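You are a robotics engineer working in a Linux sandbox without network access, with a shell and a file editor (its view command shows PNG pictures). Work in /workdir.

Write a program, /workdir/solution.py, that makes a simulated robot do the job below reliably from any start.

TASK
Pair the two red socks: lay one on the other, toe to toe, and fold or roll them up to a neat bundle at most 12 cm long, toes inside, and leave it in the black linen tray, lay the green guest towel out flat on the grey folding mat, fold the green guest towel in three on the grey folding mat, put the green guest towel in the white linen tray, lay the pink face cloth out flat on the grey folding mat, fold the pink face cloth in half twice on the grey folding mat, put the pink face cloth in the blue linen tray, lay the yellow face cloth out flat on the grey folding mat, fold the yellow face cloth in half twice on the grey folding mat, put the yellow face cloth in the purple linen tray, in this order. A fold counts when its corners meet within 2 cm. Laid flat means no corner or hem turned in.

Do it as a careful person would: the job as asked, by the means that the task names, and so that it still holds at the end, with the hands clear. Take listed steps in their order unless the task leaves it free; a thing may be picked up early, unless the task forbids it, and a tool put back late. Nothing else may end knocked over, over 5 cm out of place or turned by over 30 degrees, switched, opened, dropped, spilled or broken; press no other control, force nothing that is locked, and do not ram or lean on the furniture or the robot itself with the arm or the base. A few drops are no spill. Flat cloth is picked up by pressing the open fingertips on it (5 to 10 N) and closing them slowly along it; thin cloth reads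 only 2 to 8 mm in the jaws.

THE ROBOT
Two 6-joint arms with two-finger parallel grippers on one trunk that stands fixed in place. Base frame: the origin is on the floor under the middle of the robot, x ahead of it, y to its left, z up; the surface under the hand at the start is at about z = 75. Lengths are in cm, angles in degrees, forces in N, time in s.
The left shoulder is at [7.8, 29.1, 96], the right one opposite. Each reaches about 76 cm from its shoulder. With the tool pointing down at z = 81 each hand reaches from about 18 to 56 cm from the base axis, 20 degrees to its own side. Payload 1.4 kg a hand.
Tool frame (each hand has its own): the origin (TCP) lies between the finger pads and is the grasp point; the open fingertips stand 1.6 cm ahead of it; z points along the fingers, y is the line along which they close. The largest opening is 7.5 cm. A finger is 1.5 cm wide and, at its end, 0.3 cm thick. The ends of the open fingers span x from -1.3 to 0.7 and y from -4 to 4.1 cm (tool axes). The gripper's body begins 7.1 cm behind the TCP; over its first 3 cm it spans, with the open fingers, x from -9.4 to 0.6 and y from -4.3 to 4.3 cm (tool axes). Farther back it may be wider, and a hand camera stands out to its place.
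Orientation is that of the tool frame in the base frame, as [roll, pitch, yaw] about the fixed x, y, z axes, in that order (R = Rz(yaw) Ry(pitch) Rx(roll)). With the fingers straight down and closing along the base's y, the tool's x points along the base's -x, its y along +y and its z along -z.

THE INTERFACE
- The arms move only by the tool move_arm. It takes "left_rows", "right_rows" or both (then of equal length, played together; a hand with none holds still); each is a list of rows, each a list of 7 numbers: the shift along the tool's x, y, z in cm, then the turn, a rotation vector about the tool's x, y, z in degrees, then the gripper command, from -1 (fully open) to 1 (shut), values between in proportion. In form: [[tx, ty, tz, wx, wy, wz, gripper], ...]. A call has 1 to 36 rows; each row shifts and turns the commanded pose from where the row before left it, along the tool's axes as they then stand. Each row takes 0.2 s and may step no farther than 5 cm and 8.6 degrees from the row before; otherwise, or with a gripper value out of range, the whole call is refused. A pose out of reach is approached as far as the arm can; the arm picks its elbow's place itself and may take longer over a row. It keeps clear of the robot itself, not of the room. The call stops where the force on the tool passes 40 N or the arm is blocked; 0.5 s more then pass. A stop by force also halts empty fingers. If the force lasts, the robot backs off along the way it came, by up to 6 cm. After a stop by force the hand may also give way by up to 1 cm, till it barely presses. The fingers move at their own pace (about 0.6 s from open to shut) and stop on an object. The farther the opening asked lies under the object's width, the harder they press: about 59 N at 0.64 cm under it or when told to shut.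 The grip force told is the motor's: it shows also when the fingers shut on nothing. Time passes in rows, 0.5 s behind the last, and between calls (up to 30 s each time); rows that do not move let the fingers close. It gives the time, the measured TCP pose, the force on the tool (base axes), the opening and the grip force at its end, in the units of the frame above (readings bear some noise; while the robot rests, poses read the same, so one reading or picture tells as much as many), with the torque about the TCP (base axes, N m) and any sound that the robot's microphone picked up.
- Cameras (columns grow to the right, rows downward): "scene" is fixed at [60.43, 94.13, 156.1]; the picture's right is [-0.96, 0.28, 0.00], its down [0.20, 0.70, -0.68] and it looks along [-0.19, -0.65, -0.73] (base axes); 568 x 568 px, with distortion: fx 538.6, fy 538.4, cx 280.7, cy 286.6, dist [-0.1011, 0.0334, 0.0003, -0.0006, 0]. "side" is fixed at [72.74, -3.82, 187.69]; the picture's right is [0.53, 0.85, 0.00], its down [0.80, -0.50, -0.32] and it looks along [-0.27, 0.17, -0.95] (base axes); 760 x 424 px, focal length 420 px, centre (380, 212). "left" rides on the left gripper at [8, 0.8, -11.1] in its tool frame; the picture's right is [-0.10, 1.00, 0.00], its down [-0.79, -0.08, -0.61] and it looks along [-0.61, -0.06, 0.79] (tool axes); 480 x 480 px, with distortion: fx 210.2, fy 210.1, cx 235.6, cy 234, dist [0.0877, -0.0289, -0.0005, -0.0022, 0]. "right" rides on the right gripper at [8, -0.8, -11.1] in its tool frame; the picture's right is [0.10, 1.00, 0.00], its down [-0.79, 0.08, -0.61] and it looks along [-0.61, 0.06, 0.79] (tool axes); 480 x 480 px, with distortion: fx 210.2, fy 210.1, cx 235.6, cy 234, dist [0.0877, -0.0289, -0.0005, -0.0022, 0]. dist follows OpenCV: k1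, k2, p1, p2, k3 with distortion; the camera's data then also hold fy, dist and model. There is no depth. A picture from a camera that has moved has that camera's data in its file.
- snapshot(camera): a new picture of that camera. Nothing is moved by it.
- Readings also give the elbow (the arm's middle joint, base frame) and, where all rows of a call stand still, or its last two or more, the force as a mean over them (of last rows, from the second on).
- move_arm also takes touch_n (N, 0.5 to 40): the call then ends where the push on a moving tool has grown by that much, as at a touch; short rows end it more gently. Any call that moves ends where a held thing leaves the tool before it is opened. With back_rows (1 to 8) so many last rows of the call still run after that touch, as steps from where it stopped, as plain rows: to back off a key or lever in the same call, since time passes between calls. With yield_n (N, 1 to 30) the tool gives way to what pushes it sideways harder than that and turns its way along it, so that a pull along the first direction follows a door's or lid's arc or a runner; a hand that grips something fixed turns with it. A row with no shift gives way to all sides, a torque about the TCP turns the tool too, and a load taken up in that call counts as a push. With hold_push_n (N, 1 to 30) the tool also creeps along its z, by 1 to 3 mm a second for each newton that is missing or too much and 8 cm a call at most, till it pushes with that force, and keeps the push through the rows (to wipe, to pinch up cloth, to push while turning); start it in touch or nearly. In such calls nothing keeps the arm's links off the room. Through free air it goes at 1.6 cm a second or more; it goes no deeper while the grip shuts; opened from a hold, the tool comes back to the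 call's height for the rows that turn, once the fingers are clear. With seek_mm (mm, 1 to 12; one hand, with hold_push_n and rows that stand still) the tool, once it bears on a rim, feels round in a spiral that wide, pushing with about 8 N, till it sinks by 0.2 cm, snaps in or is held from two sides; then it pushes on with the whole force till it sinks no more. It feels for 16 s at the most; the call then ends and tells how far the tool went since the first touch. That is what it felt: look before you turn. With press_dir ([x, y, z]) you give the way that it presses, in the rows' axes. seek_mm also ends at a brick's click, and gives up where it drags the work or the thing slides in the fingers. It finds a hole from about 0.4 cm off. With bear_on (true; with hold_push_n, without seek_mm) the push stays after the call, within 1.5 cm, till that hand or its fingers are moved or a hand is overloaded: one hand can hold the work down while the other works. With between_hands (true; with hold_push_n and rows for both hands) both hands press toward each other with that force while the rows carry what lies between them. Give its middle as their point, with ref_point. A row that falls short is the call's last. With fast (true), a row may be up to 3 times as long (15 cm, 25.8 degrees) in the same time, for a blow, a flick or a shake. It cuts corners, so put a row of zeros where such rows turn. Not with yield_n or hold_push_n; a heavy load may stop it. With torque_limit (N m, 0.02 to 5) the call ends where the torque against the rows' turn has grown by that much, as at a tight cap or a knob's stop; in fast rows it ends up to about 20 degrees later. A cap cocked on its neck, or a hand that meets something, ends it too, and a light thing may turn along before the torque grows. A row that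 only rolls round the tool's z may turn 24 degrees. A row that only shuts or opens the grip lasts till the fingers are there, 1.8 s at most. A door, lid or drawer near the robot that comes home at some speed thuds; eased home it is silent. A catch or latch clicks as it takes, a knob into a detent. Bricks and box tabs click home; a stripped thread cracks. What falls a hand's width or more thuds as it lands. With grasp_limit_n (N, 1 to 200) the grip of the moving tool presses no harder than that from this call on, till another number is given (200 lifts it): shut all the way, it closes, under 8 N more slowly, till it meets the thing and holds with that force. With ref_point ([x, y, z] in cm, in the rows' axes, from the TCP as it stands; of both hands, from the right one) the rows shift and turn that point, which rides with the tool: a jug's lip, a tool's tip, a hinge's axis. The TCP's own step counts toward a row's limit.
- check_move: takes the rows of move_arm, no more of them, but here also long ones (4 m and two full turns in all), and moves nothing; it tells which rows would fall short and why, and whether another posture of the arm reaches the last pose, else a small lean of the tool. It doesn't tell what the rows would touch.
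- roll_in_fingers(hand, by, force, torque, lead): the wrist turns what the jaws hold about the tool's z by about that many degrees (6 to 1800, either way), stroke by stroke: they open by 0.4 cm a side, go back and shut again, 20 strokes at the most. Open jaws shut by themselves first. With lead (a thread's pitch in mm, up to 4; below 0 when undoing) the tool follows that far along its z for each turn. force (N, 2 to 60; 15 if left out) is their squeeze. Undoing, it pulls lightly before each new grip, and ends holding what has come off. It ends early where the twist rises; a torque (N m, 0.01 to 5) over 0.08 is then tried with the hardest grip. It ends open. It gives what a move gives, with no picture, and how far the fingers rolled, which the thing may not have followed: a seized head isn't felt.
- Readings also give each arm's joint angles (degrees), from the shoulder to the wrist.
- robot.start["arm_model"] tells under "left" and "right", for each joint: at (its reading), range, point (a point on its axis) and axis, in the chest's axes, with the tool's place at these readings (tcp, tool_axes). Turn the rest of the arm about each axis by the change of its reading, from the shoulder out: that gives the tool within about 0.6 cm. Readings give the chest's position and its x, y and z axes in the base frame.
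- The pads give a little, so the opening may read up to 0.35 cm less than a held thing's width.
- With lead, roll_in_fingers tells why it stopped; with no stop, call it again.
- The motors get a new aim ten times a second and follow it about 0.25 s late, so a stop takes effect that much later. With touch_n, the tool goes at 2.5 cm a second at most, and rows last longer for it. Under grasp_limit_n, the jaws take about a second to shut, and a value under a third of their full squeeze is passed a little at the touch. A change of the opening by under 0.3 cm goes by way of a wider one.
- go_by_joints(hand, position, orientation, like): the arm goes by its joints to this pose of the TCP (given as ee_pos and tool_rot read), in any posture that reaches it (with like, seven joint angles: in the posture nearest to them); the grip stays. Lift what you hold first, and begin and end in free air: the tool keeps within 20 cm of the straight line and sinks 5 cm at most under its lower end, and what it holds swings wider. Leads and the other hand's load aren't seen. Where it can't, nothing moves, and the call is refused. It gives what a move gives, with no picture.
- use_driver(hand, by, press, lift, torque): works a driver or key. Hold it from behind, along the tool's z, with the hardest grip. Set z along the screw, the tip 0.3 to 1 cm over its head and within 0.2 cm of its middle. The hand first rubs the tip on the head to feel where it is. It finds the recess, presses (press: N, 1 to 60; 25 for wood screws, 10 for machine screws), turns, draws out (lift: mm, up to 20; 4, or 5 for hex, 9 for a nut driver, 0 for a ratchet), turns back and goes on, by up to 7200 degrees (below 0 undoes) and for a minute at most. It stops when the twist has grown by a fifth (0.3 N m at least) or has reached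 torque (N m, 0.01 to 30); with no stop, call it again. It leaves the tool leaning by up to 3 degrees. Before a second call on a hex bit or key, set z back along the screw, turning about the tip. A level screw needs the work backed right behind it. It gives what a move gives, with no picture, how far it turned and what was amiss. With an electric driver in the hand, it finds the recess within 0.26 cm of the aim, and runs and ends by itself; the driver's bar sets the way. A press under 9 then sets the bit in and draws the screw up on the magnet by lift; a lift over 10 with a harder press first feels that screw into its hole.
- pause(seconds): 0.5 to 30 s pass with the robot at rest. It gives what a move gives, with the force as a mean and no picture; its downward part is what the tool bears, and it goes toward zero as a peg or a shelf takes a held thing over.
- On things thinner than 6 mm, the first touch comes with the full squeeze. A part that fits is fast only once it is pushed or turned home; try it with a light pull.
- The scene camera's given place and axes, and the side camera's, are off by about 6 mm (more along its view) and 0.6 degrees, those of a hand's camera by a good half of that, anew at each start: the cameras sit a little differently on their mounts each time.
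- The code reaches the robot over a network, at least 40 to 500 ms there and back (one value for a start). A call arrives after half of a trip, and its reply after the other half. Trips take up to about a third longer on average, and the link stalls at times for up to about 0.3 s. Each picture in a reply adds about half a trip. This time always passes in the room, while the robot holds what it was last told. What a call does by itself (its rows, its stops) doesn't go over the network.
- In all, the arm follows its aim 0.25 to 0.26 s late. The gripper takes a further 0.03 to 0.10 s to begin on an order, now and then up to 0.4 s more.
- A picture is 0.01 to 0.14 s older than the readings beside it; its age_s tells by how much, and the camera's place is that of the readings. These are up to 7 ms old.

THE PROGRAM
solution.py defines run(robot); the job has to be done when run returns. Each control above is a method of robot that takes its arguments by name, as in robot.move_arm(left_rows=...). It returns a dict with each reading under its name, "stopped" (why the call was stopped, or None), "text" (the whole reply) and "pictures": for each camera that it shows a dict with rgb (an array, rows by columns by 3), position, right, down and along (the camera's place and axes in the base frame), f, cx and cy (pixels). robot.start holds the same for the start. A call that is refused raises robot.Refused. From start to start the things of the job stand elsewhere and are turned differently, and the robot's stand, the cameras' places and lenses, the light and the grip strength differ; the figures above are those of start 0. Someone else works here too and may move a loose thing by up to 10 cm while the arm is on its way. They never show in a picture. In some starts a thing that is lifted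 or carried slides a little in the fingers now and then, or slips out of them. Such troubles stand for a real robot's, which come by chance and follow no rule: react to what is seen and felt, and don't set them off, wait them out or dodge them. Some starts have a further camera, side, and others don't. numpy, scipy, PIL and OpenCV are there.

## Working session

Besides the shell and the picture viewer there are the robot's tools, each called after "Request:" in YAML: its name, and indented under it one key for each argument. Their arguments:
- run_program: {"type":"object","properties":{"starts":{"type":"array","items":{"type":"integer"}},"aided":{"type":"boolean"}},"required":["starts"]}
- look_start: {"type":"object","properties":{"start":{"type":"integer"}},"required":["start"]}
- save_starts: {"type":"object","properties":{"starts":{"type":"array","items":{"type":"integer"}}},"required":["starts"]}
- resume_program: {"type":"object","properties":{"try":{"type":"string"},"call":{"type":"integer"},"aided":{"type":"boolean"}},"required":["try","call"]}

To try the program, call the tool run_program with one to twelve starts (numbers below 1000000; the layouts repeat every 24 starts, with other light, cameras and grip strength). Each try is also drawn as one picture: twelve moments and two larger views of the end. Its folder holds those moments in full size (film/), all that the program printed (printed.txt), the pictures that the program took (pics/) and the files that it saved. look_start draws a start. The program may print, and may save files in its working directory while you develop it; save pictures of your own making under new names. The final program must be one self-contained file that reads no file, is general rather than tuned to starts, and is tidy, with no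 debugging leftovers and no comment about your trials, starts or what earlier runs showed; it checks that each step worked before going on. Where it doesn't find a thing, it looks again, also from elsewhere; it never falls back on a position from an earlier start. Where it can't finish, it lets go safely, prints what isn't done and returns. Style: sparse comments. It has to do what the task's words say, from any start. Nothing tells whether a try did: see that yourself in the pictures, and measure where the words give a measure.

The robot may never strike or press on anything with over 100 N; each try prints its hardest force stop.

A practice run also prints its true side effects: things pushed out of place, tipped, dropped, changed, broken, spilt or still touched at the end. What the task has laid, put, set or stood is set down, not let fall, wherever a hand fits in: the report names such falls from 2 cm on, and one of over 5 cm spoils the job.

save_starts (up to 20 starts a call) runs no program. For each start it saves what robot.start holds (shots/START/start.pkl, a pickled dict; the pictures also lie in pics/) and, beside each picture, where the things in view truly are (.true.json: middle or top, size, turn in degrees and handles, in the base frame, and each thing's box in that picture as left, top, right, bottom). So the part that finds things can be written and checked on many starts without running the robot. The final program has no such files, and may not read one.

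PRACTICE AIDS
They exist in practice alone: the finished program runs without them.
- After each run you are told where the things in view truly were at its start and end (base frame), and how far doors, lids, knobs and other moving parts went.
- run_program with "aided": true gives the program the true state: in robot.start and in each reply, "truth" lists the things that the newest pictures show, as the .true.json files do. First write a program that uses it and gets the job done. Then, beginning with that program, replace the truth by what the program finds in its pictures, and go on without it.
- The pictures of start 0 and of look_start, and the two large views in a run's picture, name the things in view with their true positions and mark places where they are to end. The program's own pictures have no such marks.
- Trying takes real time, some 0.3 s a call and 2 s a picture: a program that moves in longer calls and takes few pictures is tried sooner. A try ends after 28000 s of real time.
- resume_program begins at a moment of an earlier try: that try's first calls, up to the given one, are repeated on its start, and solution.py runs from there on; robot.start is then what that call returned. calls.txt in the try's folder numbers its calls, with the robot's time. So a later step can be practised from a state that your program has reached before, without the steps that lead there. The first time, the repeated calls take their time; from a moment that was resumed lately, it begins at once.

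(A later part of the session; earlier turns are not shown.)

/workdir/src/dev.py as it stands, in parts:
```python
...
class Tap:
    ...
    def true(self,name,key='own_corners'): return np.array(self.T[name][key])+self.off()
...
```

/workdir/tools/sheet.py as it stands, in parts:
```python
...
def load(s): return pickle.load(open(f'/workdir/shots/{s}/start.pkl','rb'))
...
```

```bash
cd /workdir; cat src/e_see.py src/f_hands.py
```

```text
# ---------------------------------------------------------------- shapes

CLOTH_Z = 75.7
STEP = 0.25  # spacing of an outline's points


def cross(a, b):
    return a[..., 0] * b[..., 1] - a[..., 1] * b[..., 0]


def line_through(pts):
    mid = pts.mean(0)
    along = np.linalg.svd(pts - mid, full_matrices=False)[2][0]
    return mid, along * (1 if along @ (pts[-1] - pts[0]) >= 0 else -1)


def meeting(a, b):
    return a[0] + a[1] * cross(b[0] - a[0], b[1]) / (cross(a[1], b[1]) + 1e-9)


def likeness(ch, colour):
    """1 at the colour's own tint, -1 at any other."""
    own = TINT_TABLE[TINT_NAMES.index(colour)]
    ways = [own - t for name, t in zip(TINT_NAMES, TINT_TABLE) if name != colour]
    return np.clip(np.min([1 + (ch[..., :2] - own) @ w * (2 / (w @ w)) for w in ways], 0), -1, 1)


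class Patch:
    """A square of the table from above: over 0 where it has the colour, under 0 where not, 0 where unseen."""

    def __init__(self, views, colour, centre, half, z=CLOTH_Z, cell=0.2):
        self.origin, self.cell, self.views = centre - half, cell, views
        grid = raised(self.origin + cell * np.indices((round(2 * half / cell) + 1,) * 2).transpose(1, 2, 0), z)
        total, weight = np.zeros((2,) + grid.shape[:2])
        for view in views:
            uv = view.project(grid)
            w = (sample(view.free, uv) > 0.99) * (view.K[0, 0] * (view.pos[2] - z) / ((grid - view.pos) ** 2).sum(-1)) ** 6
            total, weight = total + w * likeness(sample(view.ch, uv), colour), weight + w
        self.seen = weight > 0
        self.value = (total / np.maximum(weight, 1e-12)).astype(np.float32)

    def at(self, pts):
        return sample(self.value, ((pts - self.origin) / self.cell)[..., ::-1])

    def outlines(self, least=12.0):
        """The pieces of that colour, largest first."""
        disc = cv2.getStructuringElement(cv2.MORPH_ELLIPSE, (3, 3))
        mask = cv2.morphologyEx((cv2.GaussianBlur(self.value, (0, 0), 0.6) > 0.02).astype(np.uint8), cv2.MORPH_OPEN, disc)
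        labels, count = ndimage.label(mask)
        sizes = np.bincount(labels.ravel())[1:] * self.cell ** 2
        return [Outline(self, ndimage.binary_fill_holes(labels == k + 1)) for k in np.argsort(-sizes) if sizes[k] > least]

    def shift_to(self, close, point, radius=4.5, reach=3.0):
        """How far what lies around `point` has moved in a closer look, and how much is then left unexplained."""
        around = np.mgrid[-radius:radius + 0.1:0.3, -radius:radius + 0.1:0.3].reshape(2, -1).T
        around = around[np.linalg.norm(around, axis=1) < radius] + point
        shifts = np.mgrid[-reach:reach + 0.01:0.15, -reach:reach + 0.01:0.15].reshape(2, -1).T
        now, before = np.clip(2 * close.at(around), -1, 1), np.clip(2 * self.at(around - shifts[:, None]), -1, 1)
        off = (np.abs(now) * (now - before) ** 2).sum(1) / (4 * np.abs(now).sum() + 1e-6)
        k = (off + 0.006 * (shifts ** 2).sum(1)).argmin()
        return shifts[k], off[k]


class Corner:
    """A point where an outline turns sharply outward."""

    def __init__(self, outline, i):
        P, self.index = np.roll(outline.pts, -i, 0), i
        sides = [P[-3:-13:-1], P[3:13]]
        lines = [line_through(s) for s in sides]
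        apex = meeting(*lines)
        self.blunt = norm(apex - P[0])
        self.point = P[0] + (apex - P[0]) * min(1.0, 0.3 / (self.blunt + 1e-6))
        self.angle = (heading(lines[0][1]) - heading(lines[1][1])) % 360
        self.out = heading(lines[1][1]) + self.angle / 2 + 180
        self.angles = [(heading(P[-k] - P[0]) - heading(P[k] - P[0])) % 360 for k in (3, 6, 12, 22)]
        self.runs = sorted(STEP * int(np.argmax(np.r_[np.abs(cross(way[3:60] - mid, along)) > 0.5, True]))
                           for way, (mid, along) in zip((P[::-1], P), lines))
        self.chance = 0.0


class Outline:
    """The border of a piece, counter-clockwise."""

    def __init__(self, patch, mask):
        self.patch, self.cells = patch, patch.origin + patch.cell * np.argwhere(mask)
        self.area, self.centre = len(self.cells) * patch.cell ** 2, self.cells.mean(0)
        hidden = np.pad(~patch.seen, 1, constant_values=True)
        self.hidden = patch.origin + patch.cell * np.argwhere(mask & ndimage.binary_dilation(hidden, iterations=2)[1:-1, 1:-1])
        ring = max(cv2.findContours(mask.astype(np.uint8), cv2.RETR_EXTERNAL, cv2.CHAIN_APPROX_NONE)[0], key=len)
        ring = ndimage.gaussian_filter1d(patch.origin + patch.cell * ring[:, 0, ::-1], 1.0, axis=0, mode="wrap")
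        ring = ring[::1 if cross(ring, np.roll(ring, -1, 0)).sum() > 0 else -1]
        ring = np.r_[ring, ring[:1]]
        run = np.r_[0, np.cumsum(np.linalg.norm(np.diff(ring, axis=0), axis=1))]
        marks = np.linspace(0, run[-1], max(48, round(run[-1] / STEP)), endpoint=False)
        self.pts = np.stack([np.interp(marks, run, ring[:, k]) for k in range(2)], 1)

    def corners(self):
        P, turn = self.pts, 0
        for k in (4, 9):
            a, b = P - np.roll(P, k, 0), np.roll(P, -k, 0) - P
            turn = turn + np.degrees(np.arctan2(cross(a, b), (a * b).sum(1))) / 2
        peaks = np.flatnonzero((turn == ndimage.maximum_filter1d(turn, 13, mode="wrap")) & (turn > 30))
        return [Corner(self, i) for i in peaks]

    def distance(self, pts):
        return np.linalg.norm(np.asarray(pts)[..., None, :] - self.pts, axis=-1).min(-1)

    def quad(self):
        """The four straight sides that fit best, as corners counter-clockwise."""
        (x, y), size, yaw = cv2.minAreaRect(self.pts.astype(np.float32))
        corners = rectangle(vec(x, y), yaw, size)
        for reach in (2.0, 0.7):
            lines = []
            for a, b in zip(corners, np.roll(corners, -1, 0)):
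                along, rel = unit(b - a), self.pts - a
                t = rel @ along / (norm(b - a) + 1e-6)
                near = (t > 0.08) & (t < 0.92) & (np.abs(cross(along, rel)) < reach)
                line = line_through(self.pts[near][np.argsort(t[near])]) if near.sum() > 0.4 * norm(b - a) / STEP > 2 else None
                lines.append(line or (a, along))
            corners = np.array([meeting(lines[k - 1], lines[k]) for k in range(4)])
        return corners

    def misfit(self, corners):
        """How far the outline strays from a polygon."""
        return float(self.distance(np.linspace(corners, np.roll(corners, -1, 0), 25, endpoint=False)).max())


def sides(corners):
    return np.linalg.norm(np.roll(corners, -1, 0) - corners, axis=1)


class Sock:
    """A flat sock: the middles of toe, bend and cuff, and the ways that foot and leg point."""

    def __init__(self, outline):
        self.outline, P, cells = outline, outline.pts, outline.cells
        span = np.linalg.norm(P[:, None] - P, axis=-1)
        i, j = np.unravel_index(span.argmax(), span.shape)
        chord, mid = unit(P[j] - P[i]), (P[i] + P[j]) / 2
        limbs = [cells[s * (cells - mid) @ chord > 2.5] for s in (1, -1)]
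        for _ in range(2):
            lines = [line_through(limb) for limb in limbs]
            lines = [(m, way * np.sign(way @ (m - mid))) for m, way in lines]
            self.bend = meeting(*lines) if abs(cross(lines[0][1], lines[1][1])) > 0.25 else outline.centre
            limbs = [cells[(cells - self.bend) @ way > 3] for _, way in lines]
        ends = []
        for limb, (m, way) in zip(limbs, lines):
            t = (limb - m) @ way
            last = limb[t > t.max() - 3].mean(0)
            ends.append(((t > t.max() - 1.3).sum(), last + way * (t.max() - (last - m) @ way), way))
        (_, self.toe, self.foot), (_, self.cuff, self.leg) = sorted(ends, key=lambda e: e[0])
        self.length = norm(self.toe - self.bend) + norm(self.cuff - self.bend)
# ---------------------------------------------------------------- handling cloth

HOVER = 4.0
EMPTY_GAP = 0.09


class Spot:
    """Where to pinch: one finger lands on `point`, the other `opening` farther toward the heading `out`."""

    def __init__(self, point, out, give=15, opening=3.6, ends=None, turn=0.0):
        self.point, self.out, self.give, self.opening = point, out, give, opening
        self.ends, self.turn = point if ends is None else ends, turn

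    def choices(self, hand):
        """Fingertip places, axes, costs and closing headings."""
        off, side, lean = (a.ravel() for a in np.meshgrid(
            np.linspace(-self.give, self.give, 2 * math.ceil(self.give / 12) + 1), (90, -90),
            (0, 7, -7, 14, -14, 21, -21, 27, 32, 37, 41)))
        out = self.out + off
        yaw, ways = out + side, np.c_[np.cos(np.radians(out)), np.sin(np.radians(out))]
        twist = wrap(yaw - heading(self.point - arm_base(hand)))
        later = twist + self.turn - off + heading(self.point - arm_base(hand)) - heading(self.ends - arm_base(hand))
        cost = (0.5 * (off / max(self.give, 12)) ** 2 + (lean / 35) ** 2 + (twist / 200) ** 2
                + (np.maximum(np.abs(later) - 95, 0) / 40) ** 2)
        return raised(self.point + ways * self.opening / 2, MAT_Z), tool_frame(yaw, lean), cost, out


class Hands(Rig):
    """Looks at cloth, pinches it and lets it go."""

    def __init__(self, robot):
        super().__init__(robot)
        self.held, self.looks = {}, {h: 0 for h in HANDS}

    def viewpoint(self, pts, hands=HANDS):
        """The hand and pose that show these places best."""
        yaw, lean, z = (a.ravel() for a in np.meshgrid(np.arange(-150, 151, 15.0), (0, 6, 12, 19, 27, 36), (104, 101, 97)))
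        Rs, ahead = tool_frame(yaw, lean), np.c_[np.cos(np.radians(yaw)), np.sin(np.radians(yaw))]
        camera = Rs @ vec(8, 0, -11.1 - TIP)
        near, far = ((z - TIP + camera[:, 2] - MAT_Z) * np.tan(np.radians(lean + a)) for a in (-7, 28))
        across = ahead[:, ::-1] * [-1, 1]
        u, v = ahead @ pts.T, across @ pts.T
        place = (ahead * (u.max(1) + u.min(1) - near - far)[:, None] + across * (v.max(1) + v.min(1))[:, None]) / 2
        tips = np.c_[place - camera[:, :2], z - TIP]
        cost = 0.25 * np.maximum(np.ptp(u, axis=1) - (far - near), 0) + (lean / 20) ** 2 + (104 - z) / 20
        options = []
        for h in hands:
            turn = np.degrees(np.arccos(np.clip(((Rs * self.aim(h)[1]).sum((1, 2)) - 1) / 2, -1, 1)))
            effort = turn / 300 + np.linalg.norm(tips - self.aim(h)[0], axis=1) / 120
            total, chosen = self.choose({h: (tips, Rs, cost + effort)})
            options.append((total, h, tip_pose(tips[chosen[h]], Rs[chosen[h]])))
        return min(options, key=lambda o: o[0])[1:]

    def view_over(self, pts, hands=HANDS):
        hand, pose = self.viewpoint(pts, hands)
        self.travel({hand: pose})
        self.looks[hand] += 1
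        return self.look(hand, tips=self.looks[hand] < 3 and self.gap(hand) > 7.3)

    def search(self, colour):
        """Pieces of that colour anywhere on the table, from the fixed cameras or else from the hands."""
        middle = self.world.x[:2] + vec(8, 8)
        views = [self.look("scene")]
        for shift in (None, (0, 0), (26, 18), (26, -18), (0, -34), (0, 42), (30, 40)):
            if shift is not None:
                views.append(self.view_over(rectangle(self.world.x[:2] + shift, 0, (26, 36))))
            found = [o for o in Patch(views, colour, middle, 58, CLOTH_Z + 1, 0.5).outlines(20)
                     if 12 < o.centre[0] < 80 and o.centre[1] < middle[1] + 52]
            if found:
                return found
        raise Failed(f"can't find anything {colour}")

    def survey(self, colour, around=None, z=CLOTH_Z):
        """Whole outlines of the pieces of that colour, looked for first around the given places."""
        for attempt in range(3):
            if around is None or attempt:
                found = self.search(colour)
                around = np.concatenate([o.pts for o in found if o.area > 0.4 * found[0].area])
            views, centre, focus = [], (around.max(0) + around.min(0)) / 2, around
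            for _ in range(3):
                views.append(self.view_over(focus))
                found = Patch(views, colour, centre, 36, z).outlines()
                found = [o for o in found if o.area > 0.25 * found[0].area and o.distance(around).min() < 15]
                hidden = [o.hidden for o in found if len(o.hidden) > 3]
                if not hidden:
                    break
                focus = np.concatenate([h + d for h in hidden for d in rectangle(vec(0, 0), 0, (10, 10))])
            if found:
                self.robot.keep(colour, views, found)  #DEV
                return found
        raise Failed(f"can't get a look at anything {colour}")

    def plan_pinch(self, spots):
        """The cost, and for each hand its fingertip place, axes and closing heading."""
        choices = {h: spot.choices(h) for h, spot in spots.items()}
        cost, chosen = self.choose({h: c[:3] for h, c in choices.items()}, rise=HOVER)
        return cost, {h: (choices[h][0][i], choices[h][1][i], choices[h][3][i]) for h, i in chosen.items()}

    def pinch(self, colour, outline, spots, hover=HOVER, push=7.0, grip=SHUT):
        """Pinches all the spots after a close look at each. False if the cloth has moved or a hand stays empty."""
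        cost, plan = self.plan_pinch(spots)
        if cost >= BLOCKED or self.travel({h: tip_pose(tip + hover * UP, R) for h, (tip, R, _) in plan.items()}):
            self.robot.say("pinch blocked", cost)  #DEV
            return False
        downs, self.held = {}, {}
        for h, (tip, R, out) in plan.items():
            close = Patch([self.look(h, own=False)], colour, tip[:2], 8)
            shift, off = outline.patch.shift_to(close, tip[:2])
            self.robot.keep("close", close.views, [])  #DEV
            self.robot.say("close", h, shift, off, "yaw/lean", heading(-R[:, 0]), math.degrees(math.acos(-R[2, 2])))  #DEV
            if off > 0.15:
                return False
            self.command[h] = self.reading(h)
            downs[h] = [(*tip_pose(tip + at(shift, z), R), jaws(spots[h].opening))
                        for z in (hover * 0.75, hover * 0.5, 1.0, 0.2)]
            self.held[h] = Grip(R, out, shift)
        if self.play(downs):
            self.let_go(spots)
            return False
        self.robot.say("down", *[x for h in spots for x in (self.tip(h), self.force(h))])  #DEV
        self.hold_still({h: [self.grip[h]] * 3 + [(self.grip[h] + grip) / 2, grip, grip] for h in spots}, hold_push_n=push)
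        for h in spots:
            p, R = self.reading(h)
            self.command[h] = ((p + self.command[h][0]) / 2 * [1, 1, 0] + (p[2] - 0.4) * UP, self.command[h][1])
            self.held[h].tip = self.tip(h)
        self.robot.say("shut", *[x for h in spots for x in (self.tip(h), self.force(h), self.gap(h), self.now[h + "_gripper_force"])])  #DEV
        if not self.holding(spots):
            self.let_go(spots)
            return False
        return True

    def holding(self, hands):
        return all(self.gap(h) > EMPTY_GAP for h in hands)

    def let_go(self, hands, opening=3.0, away=(0.0, 0.0), rise=5.0):
        tracks = {}
        for h in hands:
            (p, R), g = self.aim(h), min(self.grip[h], jaws(opening + self.gap(h) * (self.grip[h] > 0.5)))
            tracks[h] = [(p, R, g)] + [(p + at(np.multiply(away, min(1, 2 * t)), rise * t), R, g) for t in (0.2, 0.55, 1)]
        self.play(tracks)
        self.held = {}


class Grip:
    """How a hand took hold: its axes, the heading toward the cloth's edge, and what the close look corrected."""

    def __init__(self, axes, out, shift):
        self.axes, self.out, self.shift, self.tip = axes, out, shift, None

    def turned(self, deg):
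        return rot([0, 0, deg]) @ tool_frame(heading(perp(self.axes[:2, 1]) * -1))
```

```bash
cd /workdir; cat src/g_cloth.py src/dev.py
```

```text
# ---------------------------------------------------------------- laying out and folding

CORNER_BITE = 3.0  # from a corner's tip to the inner finger


class Linen:
    def __init__(self, colour, kind, size, tray):
        self.colour, self.name, self.size, self.tray = colour, f"{colour} {kind}", size, tray
        self.diagonal = math.hypot(*size)


def spaced(points, step=7.0):
    """The polyline after its first point, with no leg longer than `step`."""
    return [p for a, b in zip(points, points[1:]) for p in np.linspace(a, b, math.ceil(norm(b - a) / step + 1e-6) + 1)[1:]]


def off_square(corners, size):
    """How far a quad's sides and diagonals are from those of a rectangle of that size."""
    s = sides(corners)
    s = np.roll(s, 1) if (s[0] + s[2] < s[1] + s[3]) == (size[0] > size[1]) else s
    return max(np.abs(s - np.tile(size, 2)).max(), abs(norm(corners[0] - corners[2]) - norm(corners[1] - corners[3])) / 2)


class Folder(Hands):
    """Lays linen out on the mat and folds it."""

    def on_mat(self, x, y):
        return self.world.x[:2] + toward(self.world.x[2]) * x + toward(self.world.x[2] + 90) * y

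    def overhang(self, pts):
        rel = (pts - self.world.x[:2]) @ rot([0, 0, self.world.x[2]])[:2, :2]
        return (np.abs(rel) - np.array(MAT_SIZE) / 2).max(-1)

    def lies_flat(self, linen, outline):
        quad = outline.quad()
        self.robot.say("flat?", sides(quad), outline.misfit(quad), off_square(quad, linen.size), self.overhang(quad).max())  #DEV
        return outline.misfit(quad) < 1.0 and off_square(quad, linen.size) < 1.8 and self.overhang(quad).max() < 2.0

    def rate(self, linen, outline, known):
        """The outline's corners, each with its chance of being one of the cloth's own."""
        corners = outline.corners()
        for c in corners:
            c.chance = 0.05 + 0.6 * math.exp(-((c.angle - 85) / 25) ** 2 - (c.blunt / 1.0) ** 2)
        self.robot.oracle(linen, outline, corners, known)  #DEV
        return corners

    def pair_spots(self, left, right):
        """Spots for two corners, with the turn that brings each to lie outward when the cloth is laid."""
        spots, turn = {}, wrap(self.world.x[2] + 90 - heading(left.point - right.point))
        for h, c in zip(HANDS, (left, right)):
            out = wrap(SIDE[h] * (c.out + turn) - 90) + 90
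            twist = SIDE[h] * ((125 if out > 60 else -55) - out)
            spots[h] = Spot(c.point - CORNER_BITE * toward(c.out), c.out, 40, ends=self.on_mat(0, 12 * SIDE[h]), turn=turn + twist)
        return spots

    def next_hold(self, linen, outline, corners):
        """The spots, for one hand or two, that promise to open the cloth most."""
        long, short = linen.size
        options = []
        for i, a in enumerate(corners):
            spot = Spot(a.point - CORNER_BITE * toward(a.out), a.out, 60)
            worth = 0.12 * a.chance + 0.001 * norm(a.point - outline.centre)
            options += [(worth, {h: spot}) for h in HANDS]
            for b in corners[:i]:
                d = norm(a.point - b.point)
                on_edge = outline.distance(np.linspace(a.point, b.point, 12)).max() < 2.5
                worth = 0.3 if d > long + 1.5 else 1.0 if d > long - 4 and on_edge else 0.45 if d > short + 1.5 else 0.35
                if long > short and d < short + 1.5:
                    worth = 0.05 if on_edge and d > short - 4 else 0.2
                if d > 12:
                    options += [(worth * a.chance * b.chance, self.pair_spots(*pair)) for pair in ((a, b), (b, a))]
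        best = (0.0, None)
        for worth, spots in sorted(options, key=lambda o: -o[0]):
            if worth <= best[0]:
                break
            cost = self.plan_pinch(spots)[0]
            if len(spots) == 2:
                cost += (wrap(heading(spots["left"].point - spots["right"].point) - 90) / 70) ** 2
            if cost < BLOCKED:
                best = max(best, (worth / (1 + 0.08 * cost), spots), key=lambda o: o[0])
        return best[1]

    def drape(self, linen):
        """Lets the cloth hang from one hand and lays it down trailing. Returns where its two ends should be."""
        (hand, grip), best = next(iter(self.held.items())), (1e9,)
        for way in range(0, 360, 15):
            for share in (1.0, 0.85, 0.7):
                for x in (-3, 0, 3):
                    for y in (-8, -4, 0, 4, 8):
                        half = toward(way) * share * (linen.diagonal - 2) / 2
                        ends = self.on_mat(x, y) + np.array([-half, half])
                        own = np.linalg.norm(ends - arm_base(hand), axis=1)
                        both = np.linalg.norm(ends[np.argsort(-ends[:, 1])] - [arm_base(h) for h in HANDS], axis=1)
                        beyond = np.r_[self.overhang(ends) + 1, own - 55, 24 - own, both - 52, 23 - ends[:, 0]]
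                        cost = (np.maximum(beyond, 0).sum() + 14 * (1 - share) + 3 * toward(way)[0] ** 2 + abs(x) / 3
                                + norm(ends[0] - grip.tip[:2]) / 40)
                        best = min(best, (cost, way, ends), key=lambda o: o[0])
        _, way, (tail, head) = best
        yaw = heading(-perp(grip.axes[:2, 1]))
        facing = heading(head - arm_base(hand)) + wrap(way + 90 - heading(head - arm_base(hand)), 180)
        top = at(tail - 2 * toward(way), MAT_Z + linen.diagonal - 1)
        up = spaced([grip.tip, at(grip.tip + 0.2 * (top - grip.tip), MAT_Z + 18), top])
        down = spaced([top, at(head - 2 * toward(way), MAT_Z + 2.5), at(head, MAT_Z + 1.2)])
        frames = [grip.turned(t * wrap(facing - yaw)) for t in np.linspace(0, 1, len(up) + 1)[1:]]
        self.carry({hand: list(zip(up + down, frames + frames[-1:] * len(down)))}, 4.5)
        self.let_go([hand])
        return [head + 2 * toward(way), tail]

    def spread(self, linen, spots):
        """Lifts the cloth with both hands, draws it taut and lays it down toward the robot. Returns the held corners."""
        tips, depth = np.array([self.held[h].tip for h in HANDS]), linen.size[1]
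        span, angle = norm(tips[0] - tips[1]) - 1.0, heading(tips[0] - tips[1])
        ahead, turn = at(toward(self.world.x[2]), 0), wrap(self.world.x[2] + 90 - angle)
        room = (MAT_SIZE[1] - linen.size[0]) / 2 - 1.5
        end = at(self.on_mat(3.5 - depth / 2, np.clip(-self.world.x[1], -room, room)), MAT_Z + 0.9)
        top = end + ahead * (depth + 0.5) + UP * (depth - 0.5)

        def stops(middles, spans, shares):
            spans, shares = (np.broadcast_to(a, len(middles)) for a in (spans, shares))
            return {h: [(m + at(toward(angle + t * turn), 0) * s * SIDE[h] / 2,
                         self.held[h].turned(t * (spots[h].turn + spots[h].out - self.held[h].out)))
                        for m, s, t in zip(middles, spans, shares)] for h in HANDS}

        start = tips.mean(0)
        up = spaced([start, start + 4 * UP, at(start + 0.3 * (top - start), MAT_Z + 16), top], 6)
        self.carry(stops(up, span, np.linspace(0, 1, len(up))), 4.5)
        if self.holding(HANDS):
            why = self.carry(stops([top] * 3, np.linspace(span, linen.diagonal - 2, 4)[1:], 1), 1.0, touch_n=5.0)
            span = norm(self.tip("left") - self.tip("right"))
            self.robot.say("taut", why, span, self.force("left"), self.force("right"), self.gap("left"), self.gap("right"))  #DEV
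            self.robot.truth_say(linen.name)  #DEV
            span -= 1.2
        down = [top] + spaced([top, end + 3 * ahead + 1.5 * UP, end], 6)
        self.carry(stops(down, span, 1), 3.5)
        known = [self.tip(h)[:2] + toward(self.world.x[2] + 125 * SIDE[h]) * 2 for h in HANDS if self.holding([h])]
        self.let_go(HANDS)
        return known

    def lay_out(self, linen, outline=None):
        """Brings the linen flat onto the mat and returns its outline."""
        known = []
        for _ in range(self.robot.P.get("rounds", 14)):
            if outline is None:
                outline = self.survey(linen.colour, self.world.mat(shrink=3) if known else None)[0]
            self.robot.truth_say(linen.name)  #DEV
            if self.lies_flat(linen, outline):
                return outline
            spots = self.next_hold(linen, outline, self.rate(linen, outline, known))
            if not spots:
                raise Failed(f"can't reach the {linen.name}")
            self.robot.say("hold", *[x for h, s in spots.items() for x in (h, s.point, s.out, s.turn)])  #DEV
            if self.pinch(linen.colour, outline, spots):
                known, outline = self.spread(linen, spots) if len(spots) == 2 else self.drape(linen), None
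            else:
                outline = self.survey(linen.colour, outline.pts)[0]
        raise Failed(f"the {linen.name} won't lie flat")

    def turn_over(self, colour, outline, spots, height, arc=0.55, tilt=0.0, push=7.0):
        """Pinches the spots and takes each along an arc to where it ends, `height` over the mat."""
        if not self.pinch(colour, outline, spots, push=push):
            return False
        paths = {}
        for h, spot in spots.items():
            grip, end = self.held[h], at(spot.ends, MAT_Z + height)
            way = unit(end - grip.tip)[:2]
            paths[h] = [(grip.tip + (end - grip.tip) * (1 - math.cos(t)) / 2 + UP * arc * norm(end - grip.tip) / 2 * math.sin(t),
                         tipped(-way, tilt * max(0.0, -math.cos(t))) @ grip.turned(t / math.pi * (spot.turn + spot.out - grip.out)))
                        for t in np.linspace(0, math.pi, 10)[1:]]
        why = self.carry(paths, 2.5)
        held = self.holding(spots)
        self.robot.say("over", *[x for h in spots for x in (self.tip(h) - paths[h][-1][0], self.force(h), self.gap(h))])  #DEV
        self.robot.extra_look(spots)  #DEV
        self.let_go(spots, self.robot.P.get("let", 3.0))
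        return held and not why

    def fold_plans(self, quad, k, share, bite, opening, over, two):
        """Ways to fold side k of the quad over by that share of its depth, as (cost, spots)."""
        a, b, c, d = np.roll(quad, -k, 0)
        inward, plans = perp(unit(b - a)), []

        def spot(t):
            edge, goal = a + t * (b - a), d + t * (c - d)
            return Spot(edge + bite * inward, heading(-inward), 12, opening, edge + share * (goal - edge) - (bite - over) * inward)

        t = 2.0 / norm(b - a)
        for spots in ([dict(zip(hands, (spot(t), spot(1 - t)))) for hands in (HANDS, HANDS[::-1])] if two
                      else [{h: spot(0.5)} for h in HANDS]):
            cost, plan = self.plan_pinch(spots)
            cost += self.route({h: [(at(s.ends, MAT_Z + 1), tool_frame(heading(-perp(plan[h][1][:2, 1]))))] for h, s in spots.items()})[0]
            plans.append((cost, spots))
        return plans

    def stow_plan(self, quad, ks, tray, bite, opening):
        """How to take the folded linen by one of the sides ks and which way to lay it into the tray."""
        plans = []
        for k in ks:
            a, b, c, d = np.roll(quad, -k, 0)
            inward, depth = perp(unit(b - a)), norm(c + d - a - b) / 2
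            for way in tray.ways(norm(b - a)):
                for h in HANDS:
                    end = tray.centre + toward(way) * (depth / 2 - bite)
                    for flip in (0, 180):
                        spot = Spot((a + b) / 2 + bite * inward, heading(-inward), 12, opening, end, wrap(way + flip - heading(-inward)))
                        cost, plan = self.plan_pinch({h: spot})
                        R = tool_frame(heading(-perp(plan[h][1][:2, 1])) + spot.turn)
                        cost += 2 * self.route({h: [(at(end, MAT_Z + 1.5), R)]})[0] + abs(spot.turn) / 180 + flip / 180
                        plans.append((cost, {h: spot}, way, depth))
        return min(plans, key=lambda p: p[0])

    def lay_in(self, spots, way, depth, bite, height=1.5):
        """Carries what hangs from the hand over to its spot's end and lays it down trailing."""
        (h, spot), = spots.items()
        grip, hang, ahead = self.held[h], depth - bite, at(toward(way), 0)
        end, turn = at(spot.ends, MAT_Z + height), spot.turn + spot.out - grip.out
        foot, back = at(end - ahead * (hang - 0.5), MAT_Z), at(toward(grip.out + 180), 0)
        top = MAT_Z + hang + 5.0
        up = [grip.tip + back * hang * 0.8 * (1 - math.cos(t)) + UP * hang * math.sin(t) for t in (0.4, 0.8, 1.2)]
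        over = spaced([up[-1], at(grip.tip + 0.8 * hang * back, top), at(foot + ahead, top)])
        down = [foot + ahead * 1.0 + UP * (hang + 0.5)] + [
            foot + (end - foot) * math.sin(t) * 0.5 + (end - foot) * t / math.pi + UP * hang * (0.5 * math.cos(t) + 0.5 - t / math.pi)
            for t in np.linspace(0, math.pi / 2, 6)[1:]]
        frames = [grip.turned(t * turn) for t in np.r_[[0] * len(up), np.linspace(0, 1, len(over)), [1] * len(down)]]
        poses = self.route({h: list(zip(up + over + down, frames))})[1][h]
        self.go({h: poses[:-len(down)]}, 3.5)
        self.robot.extra_look(spots, "scene")  #DEV
        self.go({h: poses[-len(down):]}, 2.0)
        self.robot.say("in", self.tip(h) - end, self.force(h), self.gap(h))  #DEV
        self.let_go([h], 2.0)


class Tray:
    def __init__(self, centre, yaw, size):
        self.centre, self.yaw, self.size = centre, yaw, size

    def ways(self, width):
        """The headings along which something this wide can be laid in."""
        return [self.yaw + 90 * k for k in range(4) if self.size[(k + 1) % 2] > width - 3]

    def corners(self, grow=0.0):
        return rectangle(self.centre, self.yaw, np.add(self.size, 2 * grow))
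import os, pickle, time, json, traceback
class TimeUp(BaseException): pass
class Tap:
    """dev only: records every call"""
    def __init__(self, robot, cap=1e9):
        self.r=robot; self.start=robot.start; self.Refused=robot.Refused; self.t0=time.time(); self.time=robot.start.get('time_s',0); self.cap=cap
        self.f=open('log.pkl','wb'); self.out=open('say.txt','w'); self.n=0; self.P={}
        self.no=int(os.getcwd().split('start')[-1].split('_')[0]); self.T={}; self.take(robot.start); self.k=0; self.rng=np.random.default_rng(self.no+int(self.t0)%1000*1000)
        self.use_oracle=False
    def take(self,r):
        k=0
        for t in r.get('truth',[]):
            n=t['name']
            if n=='red sock': n+=str(k); k+=1
            self.T[n]=t
    def __getattr__(self, name):
        def call(**kw):
            if time.time()-self.t0>self.cap: raise TimeUp()
            r=getattr(self.r,name)(**kw); self.n+=1
            self.take(r)
            if 'time_s' in r: self.time=r['time_s']
            pickle.dump((name,kw,{k:v for k,v in r.items() if k!='pictures'},time.time()-self.t0),self.f); self.f.flush()
            if name=='move_arm':
                w=[l for l in r['text'].split('\n') if not l.startswith(('time_s','left_','right_','chest','left joints allow','right joints allow')) and 'changed by as much' not in l]
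                if w: self.say('   !',' | '.join(w)[:200])
            return r
        return call
    def say(self,*a):
        f=lambda x:np.round(x,2 if np.size(x)==1 else 1).tolist() if isinstance(x,(np.ndarray,float,np.floating)) else x
        print('[#%d %.0f/%.0f]'%(self.n,self.time,time.time()-self.t0),*[str(f(x)).replace(', ',',') for x in a],file=self.out,flush=True)
    def off(self):
        return at(self.rig.world.x[:2]-np.array(self.T['grey folding mat']['top'][:2]),0)
    def true(self,name,key='own_corners'): return np.array(self.T[name][key])+self.off()
    def truth_say(self,name):
        if name in self.T: self.say('   true',self.true(name),self.T[name]['lies_open'],self.T[name]['top_z'])
    def keep(self,tag,views,found=(),**more):
        self.k+=1; os.makedirs('v',exist_ok=True)
        vs=[]
        for view in views:
            d={k:v for k,v in view.__dict__.items() if k not in('ch','free')}; d['free']=np.packbits(view.free>0.5); d['cast']=self.rig.world.cast.get(view.name); vs.append(d)
        pickle.dump(dict(views=vs,mat=self.rig.world.x[:3].copy(),T=dict(self.T),n=self.n,pts=[o.pts for o in found],**more),open('v/%03d_%s.pkl'%(self.k,tag),'wb'))
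    def extra_look(self,hands,cam=None):
        if self.P.get('extra'):
            for h in ([cam] if cam else hands): self.keep('extra',[self.rig.look(h)])
    def oracle(self,linen,outline,corners,known):
        if linen.name not in self.T: return
        C=self.true(linen.name)[:,:2]
        pickle.dump((self.k,linen.colour,known),open('known.pkl','ab'))
        d=[np.linalg.norm(C-c.point,axis=1).min() for c in corners]
        self.say('   cand',[(round(c.chance,2),round(float(x),1)) for c,x in zip(corners,d) if c.chance>0.15 or x<2])
        if self.use_oracle:
            for c,x in zip(corners,d): c.chance=0.95 if x<1.3 else 0.5 if x<2.2 else 0.03
    def result(self,**kw):
        kw={k:(v.tolist() if isinstance(v,np.ndarray) else v) for k,v in kw.items()}; kw['k']=self.k; kw['no']=self.no; kw['n']=self.n
        print(json.dumps(kw,default=float),file=open('res.jsonl','a'))
    def pick(self,*a): return a[self.rng.integers(len(a))]
```

```bash
cd /workdir; cat src/x_e2.py tools/fake.py tools/vs.py tools/sheet.py tools/lg.py
```

```text
LINENS=[Linen('green','guest towel',(40.0,25.0),'white'),Linen('pink','face cloth',(25.0,25.0),'blue'),Linen('yellow','face cloth',(25.0,25.0),'purple')]
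def true_tray(tap,n):
    t=tap.T[n]; return Tray(tap.true(n,'top')[:2],t['yaw'],t['size'])
def best(plans): return min(plans,key=lambda p:p[0])
def socks(tap,f):
    P=dict(bite=tap.pick(2.0,2.6),opening=tap.pick(3.4,4.2),folds=tap.pick(2,3),arc=tap.pick(0.6,0.9),lift=tap.pick('across','soft','edge'),swap=tap.pick(0,1))
    tap.say('SOCKS',P); bite,op=P['bite'],P['opening']
    T=lambda:np.array([np.r_[tap.true('red sock%d'%k),[tap.true('red sock%d'%k,'neck')]] for k in (0,1)])
    found=f.survey('red',f.world.mat(shrink=2)); S=sorted((Sock(o) for o in found[:2]),key=lambda s:s.bend[0])
    low,top=S[::-1] if P['swap'] else S
    tap.say('socks',[np.round([s.toe,s.bend,s.cuff],1).tolist() for s in S])
    spots={'left':Spot(top.cuff-bite*top.leg,heading(top.leg),25,op),'right':Spot(top.toe-(bite+.4)*top.foot,heading(top.foot),25,op)}
    ends={'left':low.cuff-bite*low.leg,'right':low.toe-(bite+.4)*low.foot}; turn={'left':wrap(heading(low.leg)-heading(top.leg)),'right':wrap(heading(low.foot)-heading(top.foot))}
    if not f.pinch('red',top.outline,spots): raise Failed('sock pinch')
    out=low.bend-(ends['left']+ends['right'])/2; sag=norm(out); out=at(unit(out),0)
    paths={}
    for h in HANDS:
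        g=f.held[h]; e=at(ends[h],MAT_Z+1.2)
        pts=spaced([g.tip,g.tip+out*2+UP*(sag+5),e+out*(sag+3)+UP*(sag+4),e+out*1.5+UP*0.8,e],5)
        paths[h]=[(p,g.turned(min(1,2*t)*(turn[h]+spots[h].out-g.out))) for p,t in zip(pts,np.linspace(0,1,len(pts)))]
    n=min(map(len,paths.values()))
    paths={h:[p[i] for i in np.round(np.linspace(0,len(p)-1,n)).astype(int)] for h,p in paths.items()}
    f.carry(paths,3.0); f.let_go(HANDS)
    o=f.survey('red',low.outline.pts)[0]; t=T(); tap.say('paired',o.area/low.outline.area,(t[1]-t[0])[:,:2]); tap.result(what='pair',T=t,**P)
    s=Sock(o)
    def one(o,spot,height,arc):
        spots=best([(f.plan_pinch({h:spot})[0]+norm(spot.ends-arm_base(h))/30,{h:spot}) for h in HANDS])[1]
        ok=f.turn_over('red',o,spots,height,arc); o=f.survey('red',o.pts,CLOTH_Z+0.8)[0]
        tap.say('sockfold',ok,sides(o.quad()),T(),tap.T['red sock0']['top_z'],tap.T['red sock1']['top_z']); tap.result(what='sockfold',T=T(),quad=o.quad(),**P); return o
    foot=norm(s.toe-s.bend); leg=s.leg; b=bite+0.6; turn=wrap(heading(leg)-heading(-s.foot))
    def ends_of(o):
        u=(o.cells-o.centre)@leg; return o.centre+leg*u.min(),o.centre+leg*u.max()
    if P['folds']==2:
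        o=one(o,Spot(s.toe-b*s.foot,heading(s.foot),25,op+.6,s.bend+leg*(foot-b-1),turn),1.5,P['arc'])
        a,c=ends_of(o); o=one(o,Spot(a+leg*3,heading(-leg),25,5.0,c-leg*2.5),2.6,P['arc']+.15)
    else:
        o=one(o,Spot(s.toe-b*s.foot,heading(s.foot),25,op+.6,s.bend+s.foot*(b-.5)),1.5,P['arc']+.1)
        L=((o.cells-s.bend)@s.foot).max(); a=s.bend+s.foot*L
        o=one(o,Spot(a-3*s.foot,heading(s.foot),25,5.0,s.bend+leg*(L-3),turn),2.2,P['arc']+.15)
        a,c=ends_of(o); o=one(o,Spot(c-leg*b,heading(leg),25,op+.6,a+leg*(b+.5)),3.2,P['arc']+.3)
    tray=true_tray(tap,'linen sock'); a,c=ends_of(o); L=norm(c-a)
    if P['lift']=='edge':
        e,d=(c,leg) if P['folds']==2 else (a,-leg); cands=[Spot(e-d*3.5,heading(d),25,5.5)]
    else: cands=[Spot(o.centre-perp(leg)*3.75,heading(perp(leg)),15,7.5)]
    h='left'; spot=cands[0]
    spots=best([(f.plan_pinch({h:spot})[0]+max(0,norm(tray.centre-arm_base(h))-55),{h:spot}) for h in HANDS])[1]; h,=spots
    if not f.pinch('red',o,spots,hover=6,grip=jaws(2.5) if P['lift']=='soft' else SHUT): raise Failed('bundle')
    g=f.held[h]; way=unit(tray.centre-arm_base(h)); far=norm(tray.centre-arm_base(h))
    end=at(tray.centre-way*(3.0 if P['lift']=='edge' else np.clip(far-64,0,2.5)),MAT_Z+2.0)
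    yaw=heading(-perp(g.axes[:2,1])); turn=wrap(heading(way)-yaw)
    pts=spaced([g.tip,g.tip+UP*12,at(end,MAT_Z+14),end])
    cost,poses=f.route({h:[(p,g.turned(turn*min(1,1.5*t))) for p,t in zip(pts,np.linspace(0,1,len(pts)))]})
    f.go(poses,3.5); tap.say('tray',cost,far,f.tip(h)-end,f.gap(h),f.force(h)); tap.keep('extra',[f.look(h)])
    f.let_go([h],4.0 if P['lift']=='edge' else 5.0,away=-way*2,rise=7)
    o=f.survey('red',tray.corners(),CLOTH_Z+1.2)[0]; tap.say('stowed',sides(o.quad()),o.centre-tray.centre,T()); tap.result(what='sockstow',T=T(),quad=o.quad(),**P)
def linen_job(tap,f,L):
    tap.say('LINEN',L.name)
    o=f.lay_out(L); q=o.quad(); C=lambda:tap.true(L.name)
    tap.result(what='flat',name=L.name,C=C(),quad=q)
    towel=L.size[0]>L.size[1]; last=None
    for step in range(2):
        P=dict(bite=tap.pick(1.6,2.2),opening=tap.pick(3.0,3.8),arc=tap.pick(0.45,0.7,0.95),tilt=tap.pick(0,0,30),two=tap.pick(0,0,1) if towel or step==0 else 0)
        s=sides(q)
        if towel: ks=[k for k in range(4) if abs(unit(q[(k+1)%4]-q[k])[0])>0.7]
        else: ks=list(range(4)) if step==0 else [k for k in range(4) if s[k]<s.mean()]
        if towel and step: ks=[k for k in ks if perp(unit(q[(k+1)%4]-q[k]))@last<0]
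        share=2/3 if towel and step==0 else 1.0
        for two in (P['two'],0):
            cost,spots,k=best([(c+tap.rng.uniform(0,1),sp,k) for k in ks for c,sp in f.fold_plans(q,k,share,P['bite']+0.4*step*(not towel),P['opening']+0.6*step*(not towel),0,two)])
            if cost<7: break
        P['two']=two; last=perp(unit(q[(k+1)%4]-q[k])); C0=C(); q0=q
        tap.say('FOLD',step,P,cost,list(spots),last)
        ok=f.turn_over(L.colour,o,spots,1.0+0.5*step,P['arc'],P['tilt'])
        o=f.survey(L.colour,o.pts,CLOTH_Z+0.3*(step+1))[0]; q=o.quad(); tap.truth_say(L.name); tap.say('folded',ok,sides(q),o.misfit(q))
        tap.result(what='fold',name=L.name,step=step,C0=C0,C=C(),q0=q0,quad=q,side=k,way=last,ok=ok,misfit=o.misfit(q),top=tap.T[L.name]['top_z'],**P)
    tray=true_tray(tap,{'white':'linen towel','blue':'linen pink','purple':'linen yellow'}[L.tray])
    P=dict(bite=tap.pick(2.0,2.8),opening=tap.pick(4.0,5.0),mode=tap.pick('open','open','crease'))
    ks=[k for k in range(4) if perp(unit(q[(k+1)%4]-q[k]))@last*(1 if P['mode']=='crease' else -1)>0.7]
    cost,spots,way,depth=f.stow_plan(q,ks,tray,P['bite'],P['opening']); tap.say('STOW',P,cost,list(spots),way,depth); C0=C()
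    if not f.pinch(L.colour,o,spots): raise Failed('stow pinch')
    f.lay_in(spots,way,depth,P['bite'])
    o=f.survey(L.colour,tray.corners(),CLOTH_Z+0.7)[0]; q=o.quad(); tap.truth_say(L.name); tap.say('stowed',sides(q),o.centre-tray.centre)
    tap.result(what='stow',name=L.name,C0=C0,C=C(),quad=q,tray=tray.centre,way=way,**P)
def setup(robot,cap):
    tap=Tap(robot,cap); f=Folder(tap); tap.rig=f; d=robot.start
    f.world.find_mat(f.mask_arms(View('scene',d['pictures']['scene'])))
    for c in ('scene','left','right'): f.view_of(c,d['pictures'][c],tips=c in HANDS)
    return tap,f
def run(robot):
    tap,f=setup(robot,CAP); tap.use_oracle=True; tap.P.update(extra=1,rounds=7)
    k=tap.no%3
    try:
        socks(tap,f)
        for L in LINENS[k:]+LINENS[:k]: linen_job(tap,f,L)
    except (Exception,TimeUp): tap.say(traceback.format_exc()[-700:])
CAP=1500
"""dry run of solution.py against a kinematic stand-in (no physics), to catch crashes"""
import sys,os,json,pickle,numpy as np
from scipy.spatial.transform import Rotation
s=int(sys.argv[1]); G={}
os.makedirs(f'/tmp/dry_start{s}',exist_ok=True); os.chdir(f'/tmp/dry_start{s}')
exec(open('/workdir/solution.py').read(),G)
class Fake:
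    class Refused(Exception): pass
    def __init__(self):
        self.start=d=pickle.load(open(f'/workdir/shots/{s}/start.pkl','rb'))
        d['truth']=json.load(open(f'/workdir/shots/{s}/pics/000_scene.true.json'))['things']
        self.P={h:(np.array(d[h+'_ee_pos']),Rotation.from_euler('xyz',d[h+'_tool_rot'],degrees=True).as_matrix()) for h in G['HANDS']}; self.t=0; self.d=dict(d)
    def move_arm(self,**kw):
        r=dict(self.d); r['text']='time_s'; r['pictures']={}
        for h in G['HANDS']:
            p,R=self.P[h]
            for row in kw.get(h+'_rows',[]):
                k=3 if kw.get('fast') else 1
                assert np.linalg.norm(row[:3])<=5*k and np.linalg.norm(row[3:6])<=8.6*k and -1<=row[6]<=1
                p=p+R@row[:3]; R=R@G['rot'](row[3:6]); r[h+'_finger_gap']=max(0.3,(1-row[6])*3.75)
                if G['slack'](h,p,R)<-1: print('slack',h,G['slack'](h,p,R),p.round(0),self.t)
            self.P[h]=p,R; r[h+'_ee_pos']=p; r[h+'_tool_rot']=Rotation.from_matrix(R).as_euler('xyz',degrees=True)
            q=G['inverse'](h,p,R)
            if q is not None: r[h+'_joint angles']=np.insert(q,2,0)
        self.t+=0.8+0.2*max(len(v) for k,v in kw.items() if k.endswith('_rows') and isinstance(v,list)); r['time_s']=self.t; self.d=r
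        return r
    def snapshot(self,camera):
        self.t+=0.4; p=dict(self.start['pictures'][camera]); p['rgb']=p['rgb']*0
        if camera in self.P:
            p0=np.array(self.start[camera+'_ee_pos']); R0=Rotation.from_euler('xyz',self.start[camera+'_tool_rot'],degrees=True).as_matrix(); q,R=self.P[camera]; D=R@R0.T
            p['position']=q+D@(p['position']-p0)
            for k in ('right','down','along'): p[k]=D@p[k]
        return {'pictures':{camera:p},'text':''}
G['run'](Fake()); print(open('say.txt').read()[-int(sys.argv[2]) if len(sys.argv)>2 else -600:])
import pickle,glob,sys,cv2,numpy as np,os
sys.path.insert(0,'/workdir/tools')
from sheet import sheet
def lv(f): return pickle.load(open(f,'rb'))
def pic(f,size=None):
    d=lv(f); im=d['rgb'][:,:,::-1].copy()
    if size: im=cv2.resize(im,(size,size),interpolation=cv2.INTER_AREA)
    cv2.putText(im,f.split('/')[-3].split('_start')[-1]+' '+os.path.basename(f)[:-4],(4,16),0,0.5,(0,255,255),1)
    return im
if __name__=='__main__':
    fs=[f for p in sys.argv[3:] for f in sorted(glob.glob('/workdir/runs/'+p))]
    cv2.imwrite('/workdir/view/a.png',sheet([pic(f,int(sys.argv[2])) for f in fs],int(sys.argv[1]))); print(len(fs))
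import pickle,cv2,numpy as np,sys
def load(s): return pickle.load(open(f'/workdir/shots/{s}/start.pkl','rb'))
def sheet(ims,cols,size=None):
    if size: ims=[cv2.resize(i,size,interpolation=cv2.INTER_AREA) for i in ims]
    h=max(i.shape[0] for i in ims);w=max(i.shape[1] for i in ims)
    rows=(len(ims)+cols-1)//cols
    o=np.zeros((rows*h,cols*w,3),np.uint8)
    for k,i in enumerate(ims):
        o[k//cols*h:k//cols*h+i.shape[0],k%cols*w:k%cols*w+i.shape[1]]=i
    return o
if __name__=='__main__':
    for a in (0,12):
        ims=[]
        for s in range(a,a+12):
            im=load(s)['pictures']['scene']['rgb'][:,:,::-1].copy()
            cv2.putText(im,str(s),(5,30),0,1,(255,255,255),2)
            ims.append(im)
        cv2.imwrite(f'/workdir/view/scene{a}.png',sheet(ims,4,(480,480)))
import pickle,glob,sys
import numpy as np, cv2
sys.path.insert(0,'/workdir/tools')
from sheet import sheet
def log(run):
    out=[]
    with open(f'/workdir/runs/{run}/log.pkl','rb') as f:
        while True:
            try: out.append(pickle.load(f))
            except Exception: break
    return out
def extra(r):
    return [l for l in r['text'].split('\n') if not l.startswith(('time_s','left_','right_','chest','left joints allow','right joints allow'))]
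```

```bash
cd /workdir; python3 - <<'E'
import json
T=json.load(open('shots/5/pics/000_scene.true.json'))['things']
for t in T: print({k:v for k,v in t.items()})
E
ls runs | tail -5; du -sh runs; df -h /workdir | tail -1; free -m
```

```text
{'name': 'linen sock', 'top': [65.7, 47.6, 75.4], 'size': [15.4, 15.4], 'yaw': 157.0}
{'name': 'red sock', 'centre': [26.6, 19.3, 75.7], 'corners': [[18.4, 7.4, 75.8], [23.0, 7.0, 75.9], [30.8, 34.0, 75.8], [25.2, 33.0, 76.0]], 'top_z': 76.5, 'own_corners': [[18.6, 7.2, 75.8], [32.6, 16.5, 75.8], [30.8, 34.0, 75.8], [25.2, 33.0, 76.0]], 'lies_open': 1.0, 'neck': [25.3, 16.8, 75.4], 'box': [194, 244, 301, 310]}
{'name': 'red sock', 'centre': [42.3, 18.8, 75.7], 'corners': [[35.9, 5.8, 75.8], [40.6, 6.1, 75.9], [44.3, 33.9, 75.8], [38.9, 32.2, 76.0]], 'top_z': 76.5, 'own_corners': [[36.2, 5.6, 75.8], [48.7, 16.9, 75.8], [44.3, 33.9, 75.8], [38.9, 32.2, 76.0]], 'lies_open': 1.0, 'neck': [41.4, 16.1, 75.4], 'box': [255, 266, 350, 347]}
{'name': 'green guest towel', 'centre': [60.9, 28.8, 77.1], 'corners': [[48.8, 35.5, 75.7], [60.2, 16.3, 75.3], [66.2, 19.6, 75.3], [64.1, 39.3, 78.1]], 'top_z': 82.0, 'own_corners': [[61.9, 36.7, 75.3], [70.2, 30.3, 75.7], [55.8, 18.3, 75.4], [48.8, 35.5, 75.7]], 'lies_open': 0.31, 'box': [364, 275, 451, 358]}
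{'name': 'grey folding mat', 'top': [34.0, 17.2, 75.3], 'size': [43.0, 34.0], 'yaw': 90.0}
{'name': 'linen towel', 'top': [33.0, 48.7, 75.4], 'size': [16.6, 29.4], 'yaw': -90.0}
{'name': 'pink face cloth', 'centre': [38.6, -16.2, 77.2], 'corners': [[32.7, -8.4, 76.1], [39.3, -25.4, 77.4], [42.3, -25.5, 76.2], [44.6, -11.4, 76.3]], 'top_z': 81.6, 'own_corners': [[32.7, -8.4, 76.1], [35.3, -17.4, 75.3], [43.7, -20.0, 78.8], [37.5, -6.0, 75.3]], 'lies_open': 0.26, 'box': [167, 379, 242, 480]}
{'name': 'linen pink', 'top': [25.1, 66.9, 75.4], 'size': [15.2, 15.2], 'yaw': -93.0}
{'name': 'yellow face cloth', 'centre': [56.9, -5.3, 76.9], 'corners': [[53.3, -16.8, 75.3], [63.9, -9.9, 75.7], [66.5, -2.8, 77.2], [52.7, 3.3, 76.3]], 'top_z': 80.4, 'own_corners': [[66.5, -2.8, 77.2], [63.9, -9.9, 75.7], [54.1, -17.8, 76.0], [58.6, 2.9, 75.5]], 'lies_open': 0.31, 'box': [264, 381, 373, 477]}
{'name': 'linen yellow', 'top': [44.0, 66.4, 75.4], 'size': [15.2, 15.2], 'yaw': -90.0}
{'name': 'white linen tray', 'centre': [33.0, 48.7, 76.5], 'size': [17.2, 30.0, 3.0], 'yaw': -90.0, 'tilt': 0, 'foot_top_z': [75.0, 78.0], 'box': [272, 184, 401, 263]}
005_start37
005_start38
005_start6
006_start2
006_start3
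733M	runs
/dev/vda        252G  2.5G   79G   3% /
               total        used        free      shared  buff/cache   available
Mem:            3984         271        3806          13          62        3713
Swap:              0           0           0
```

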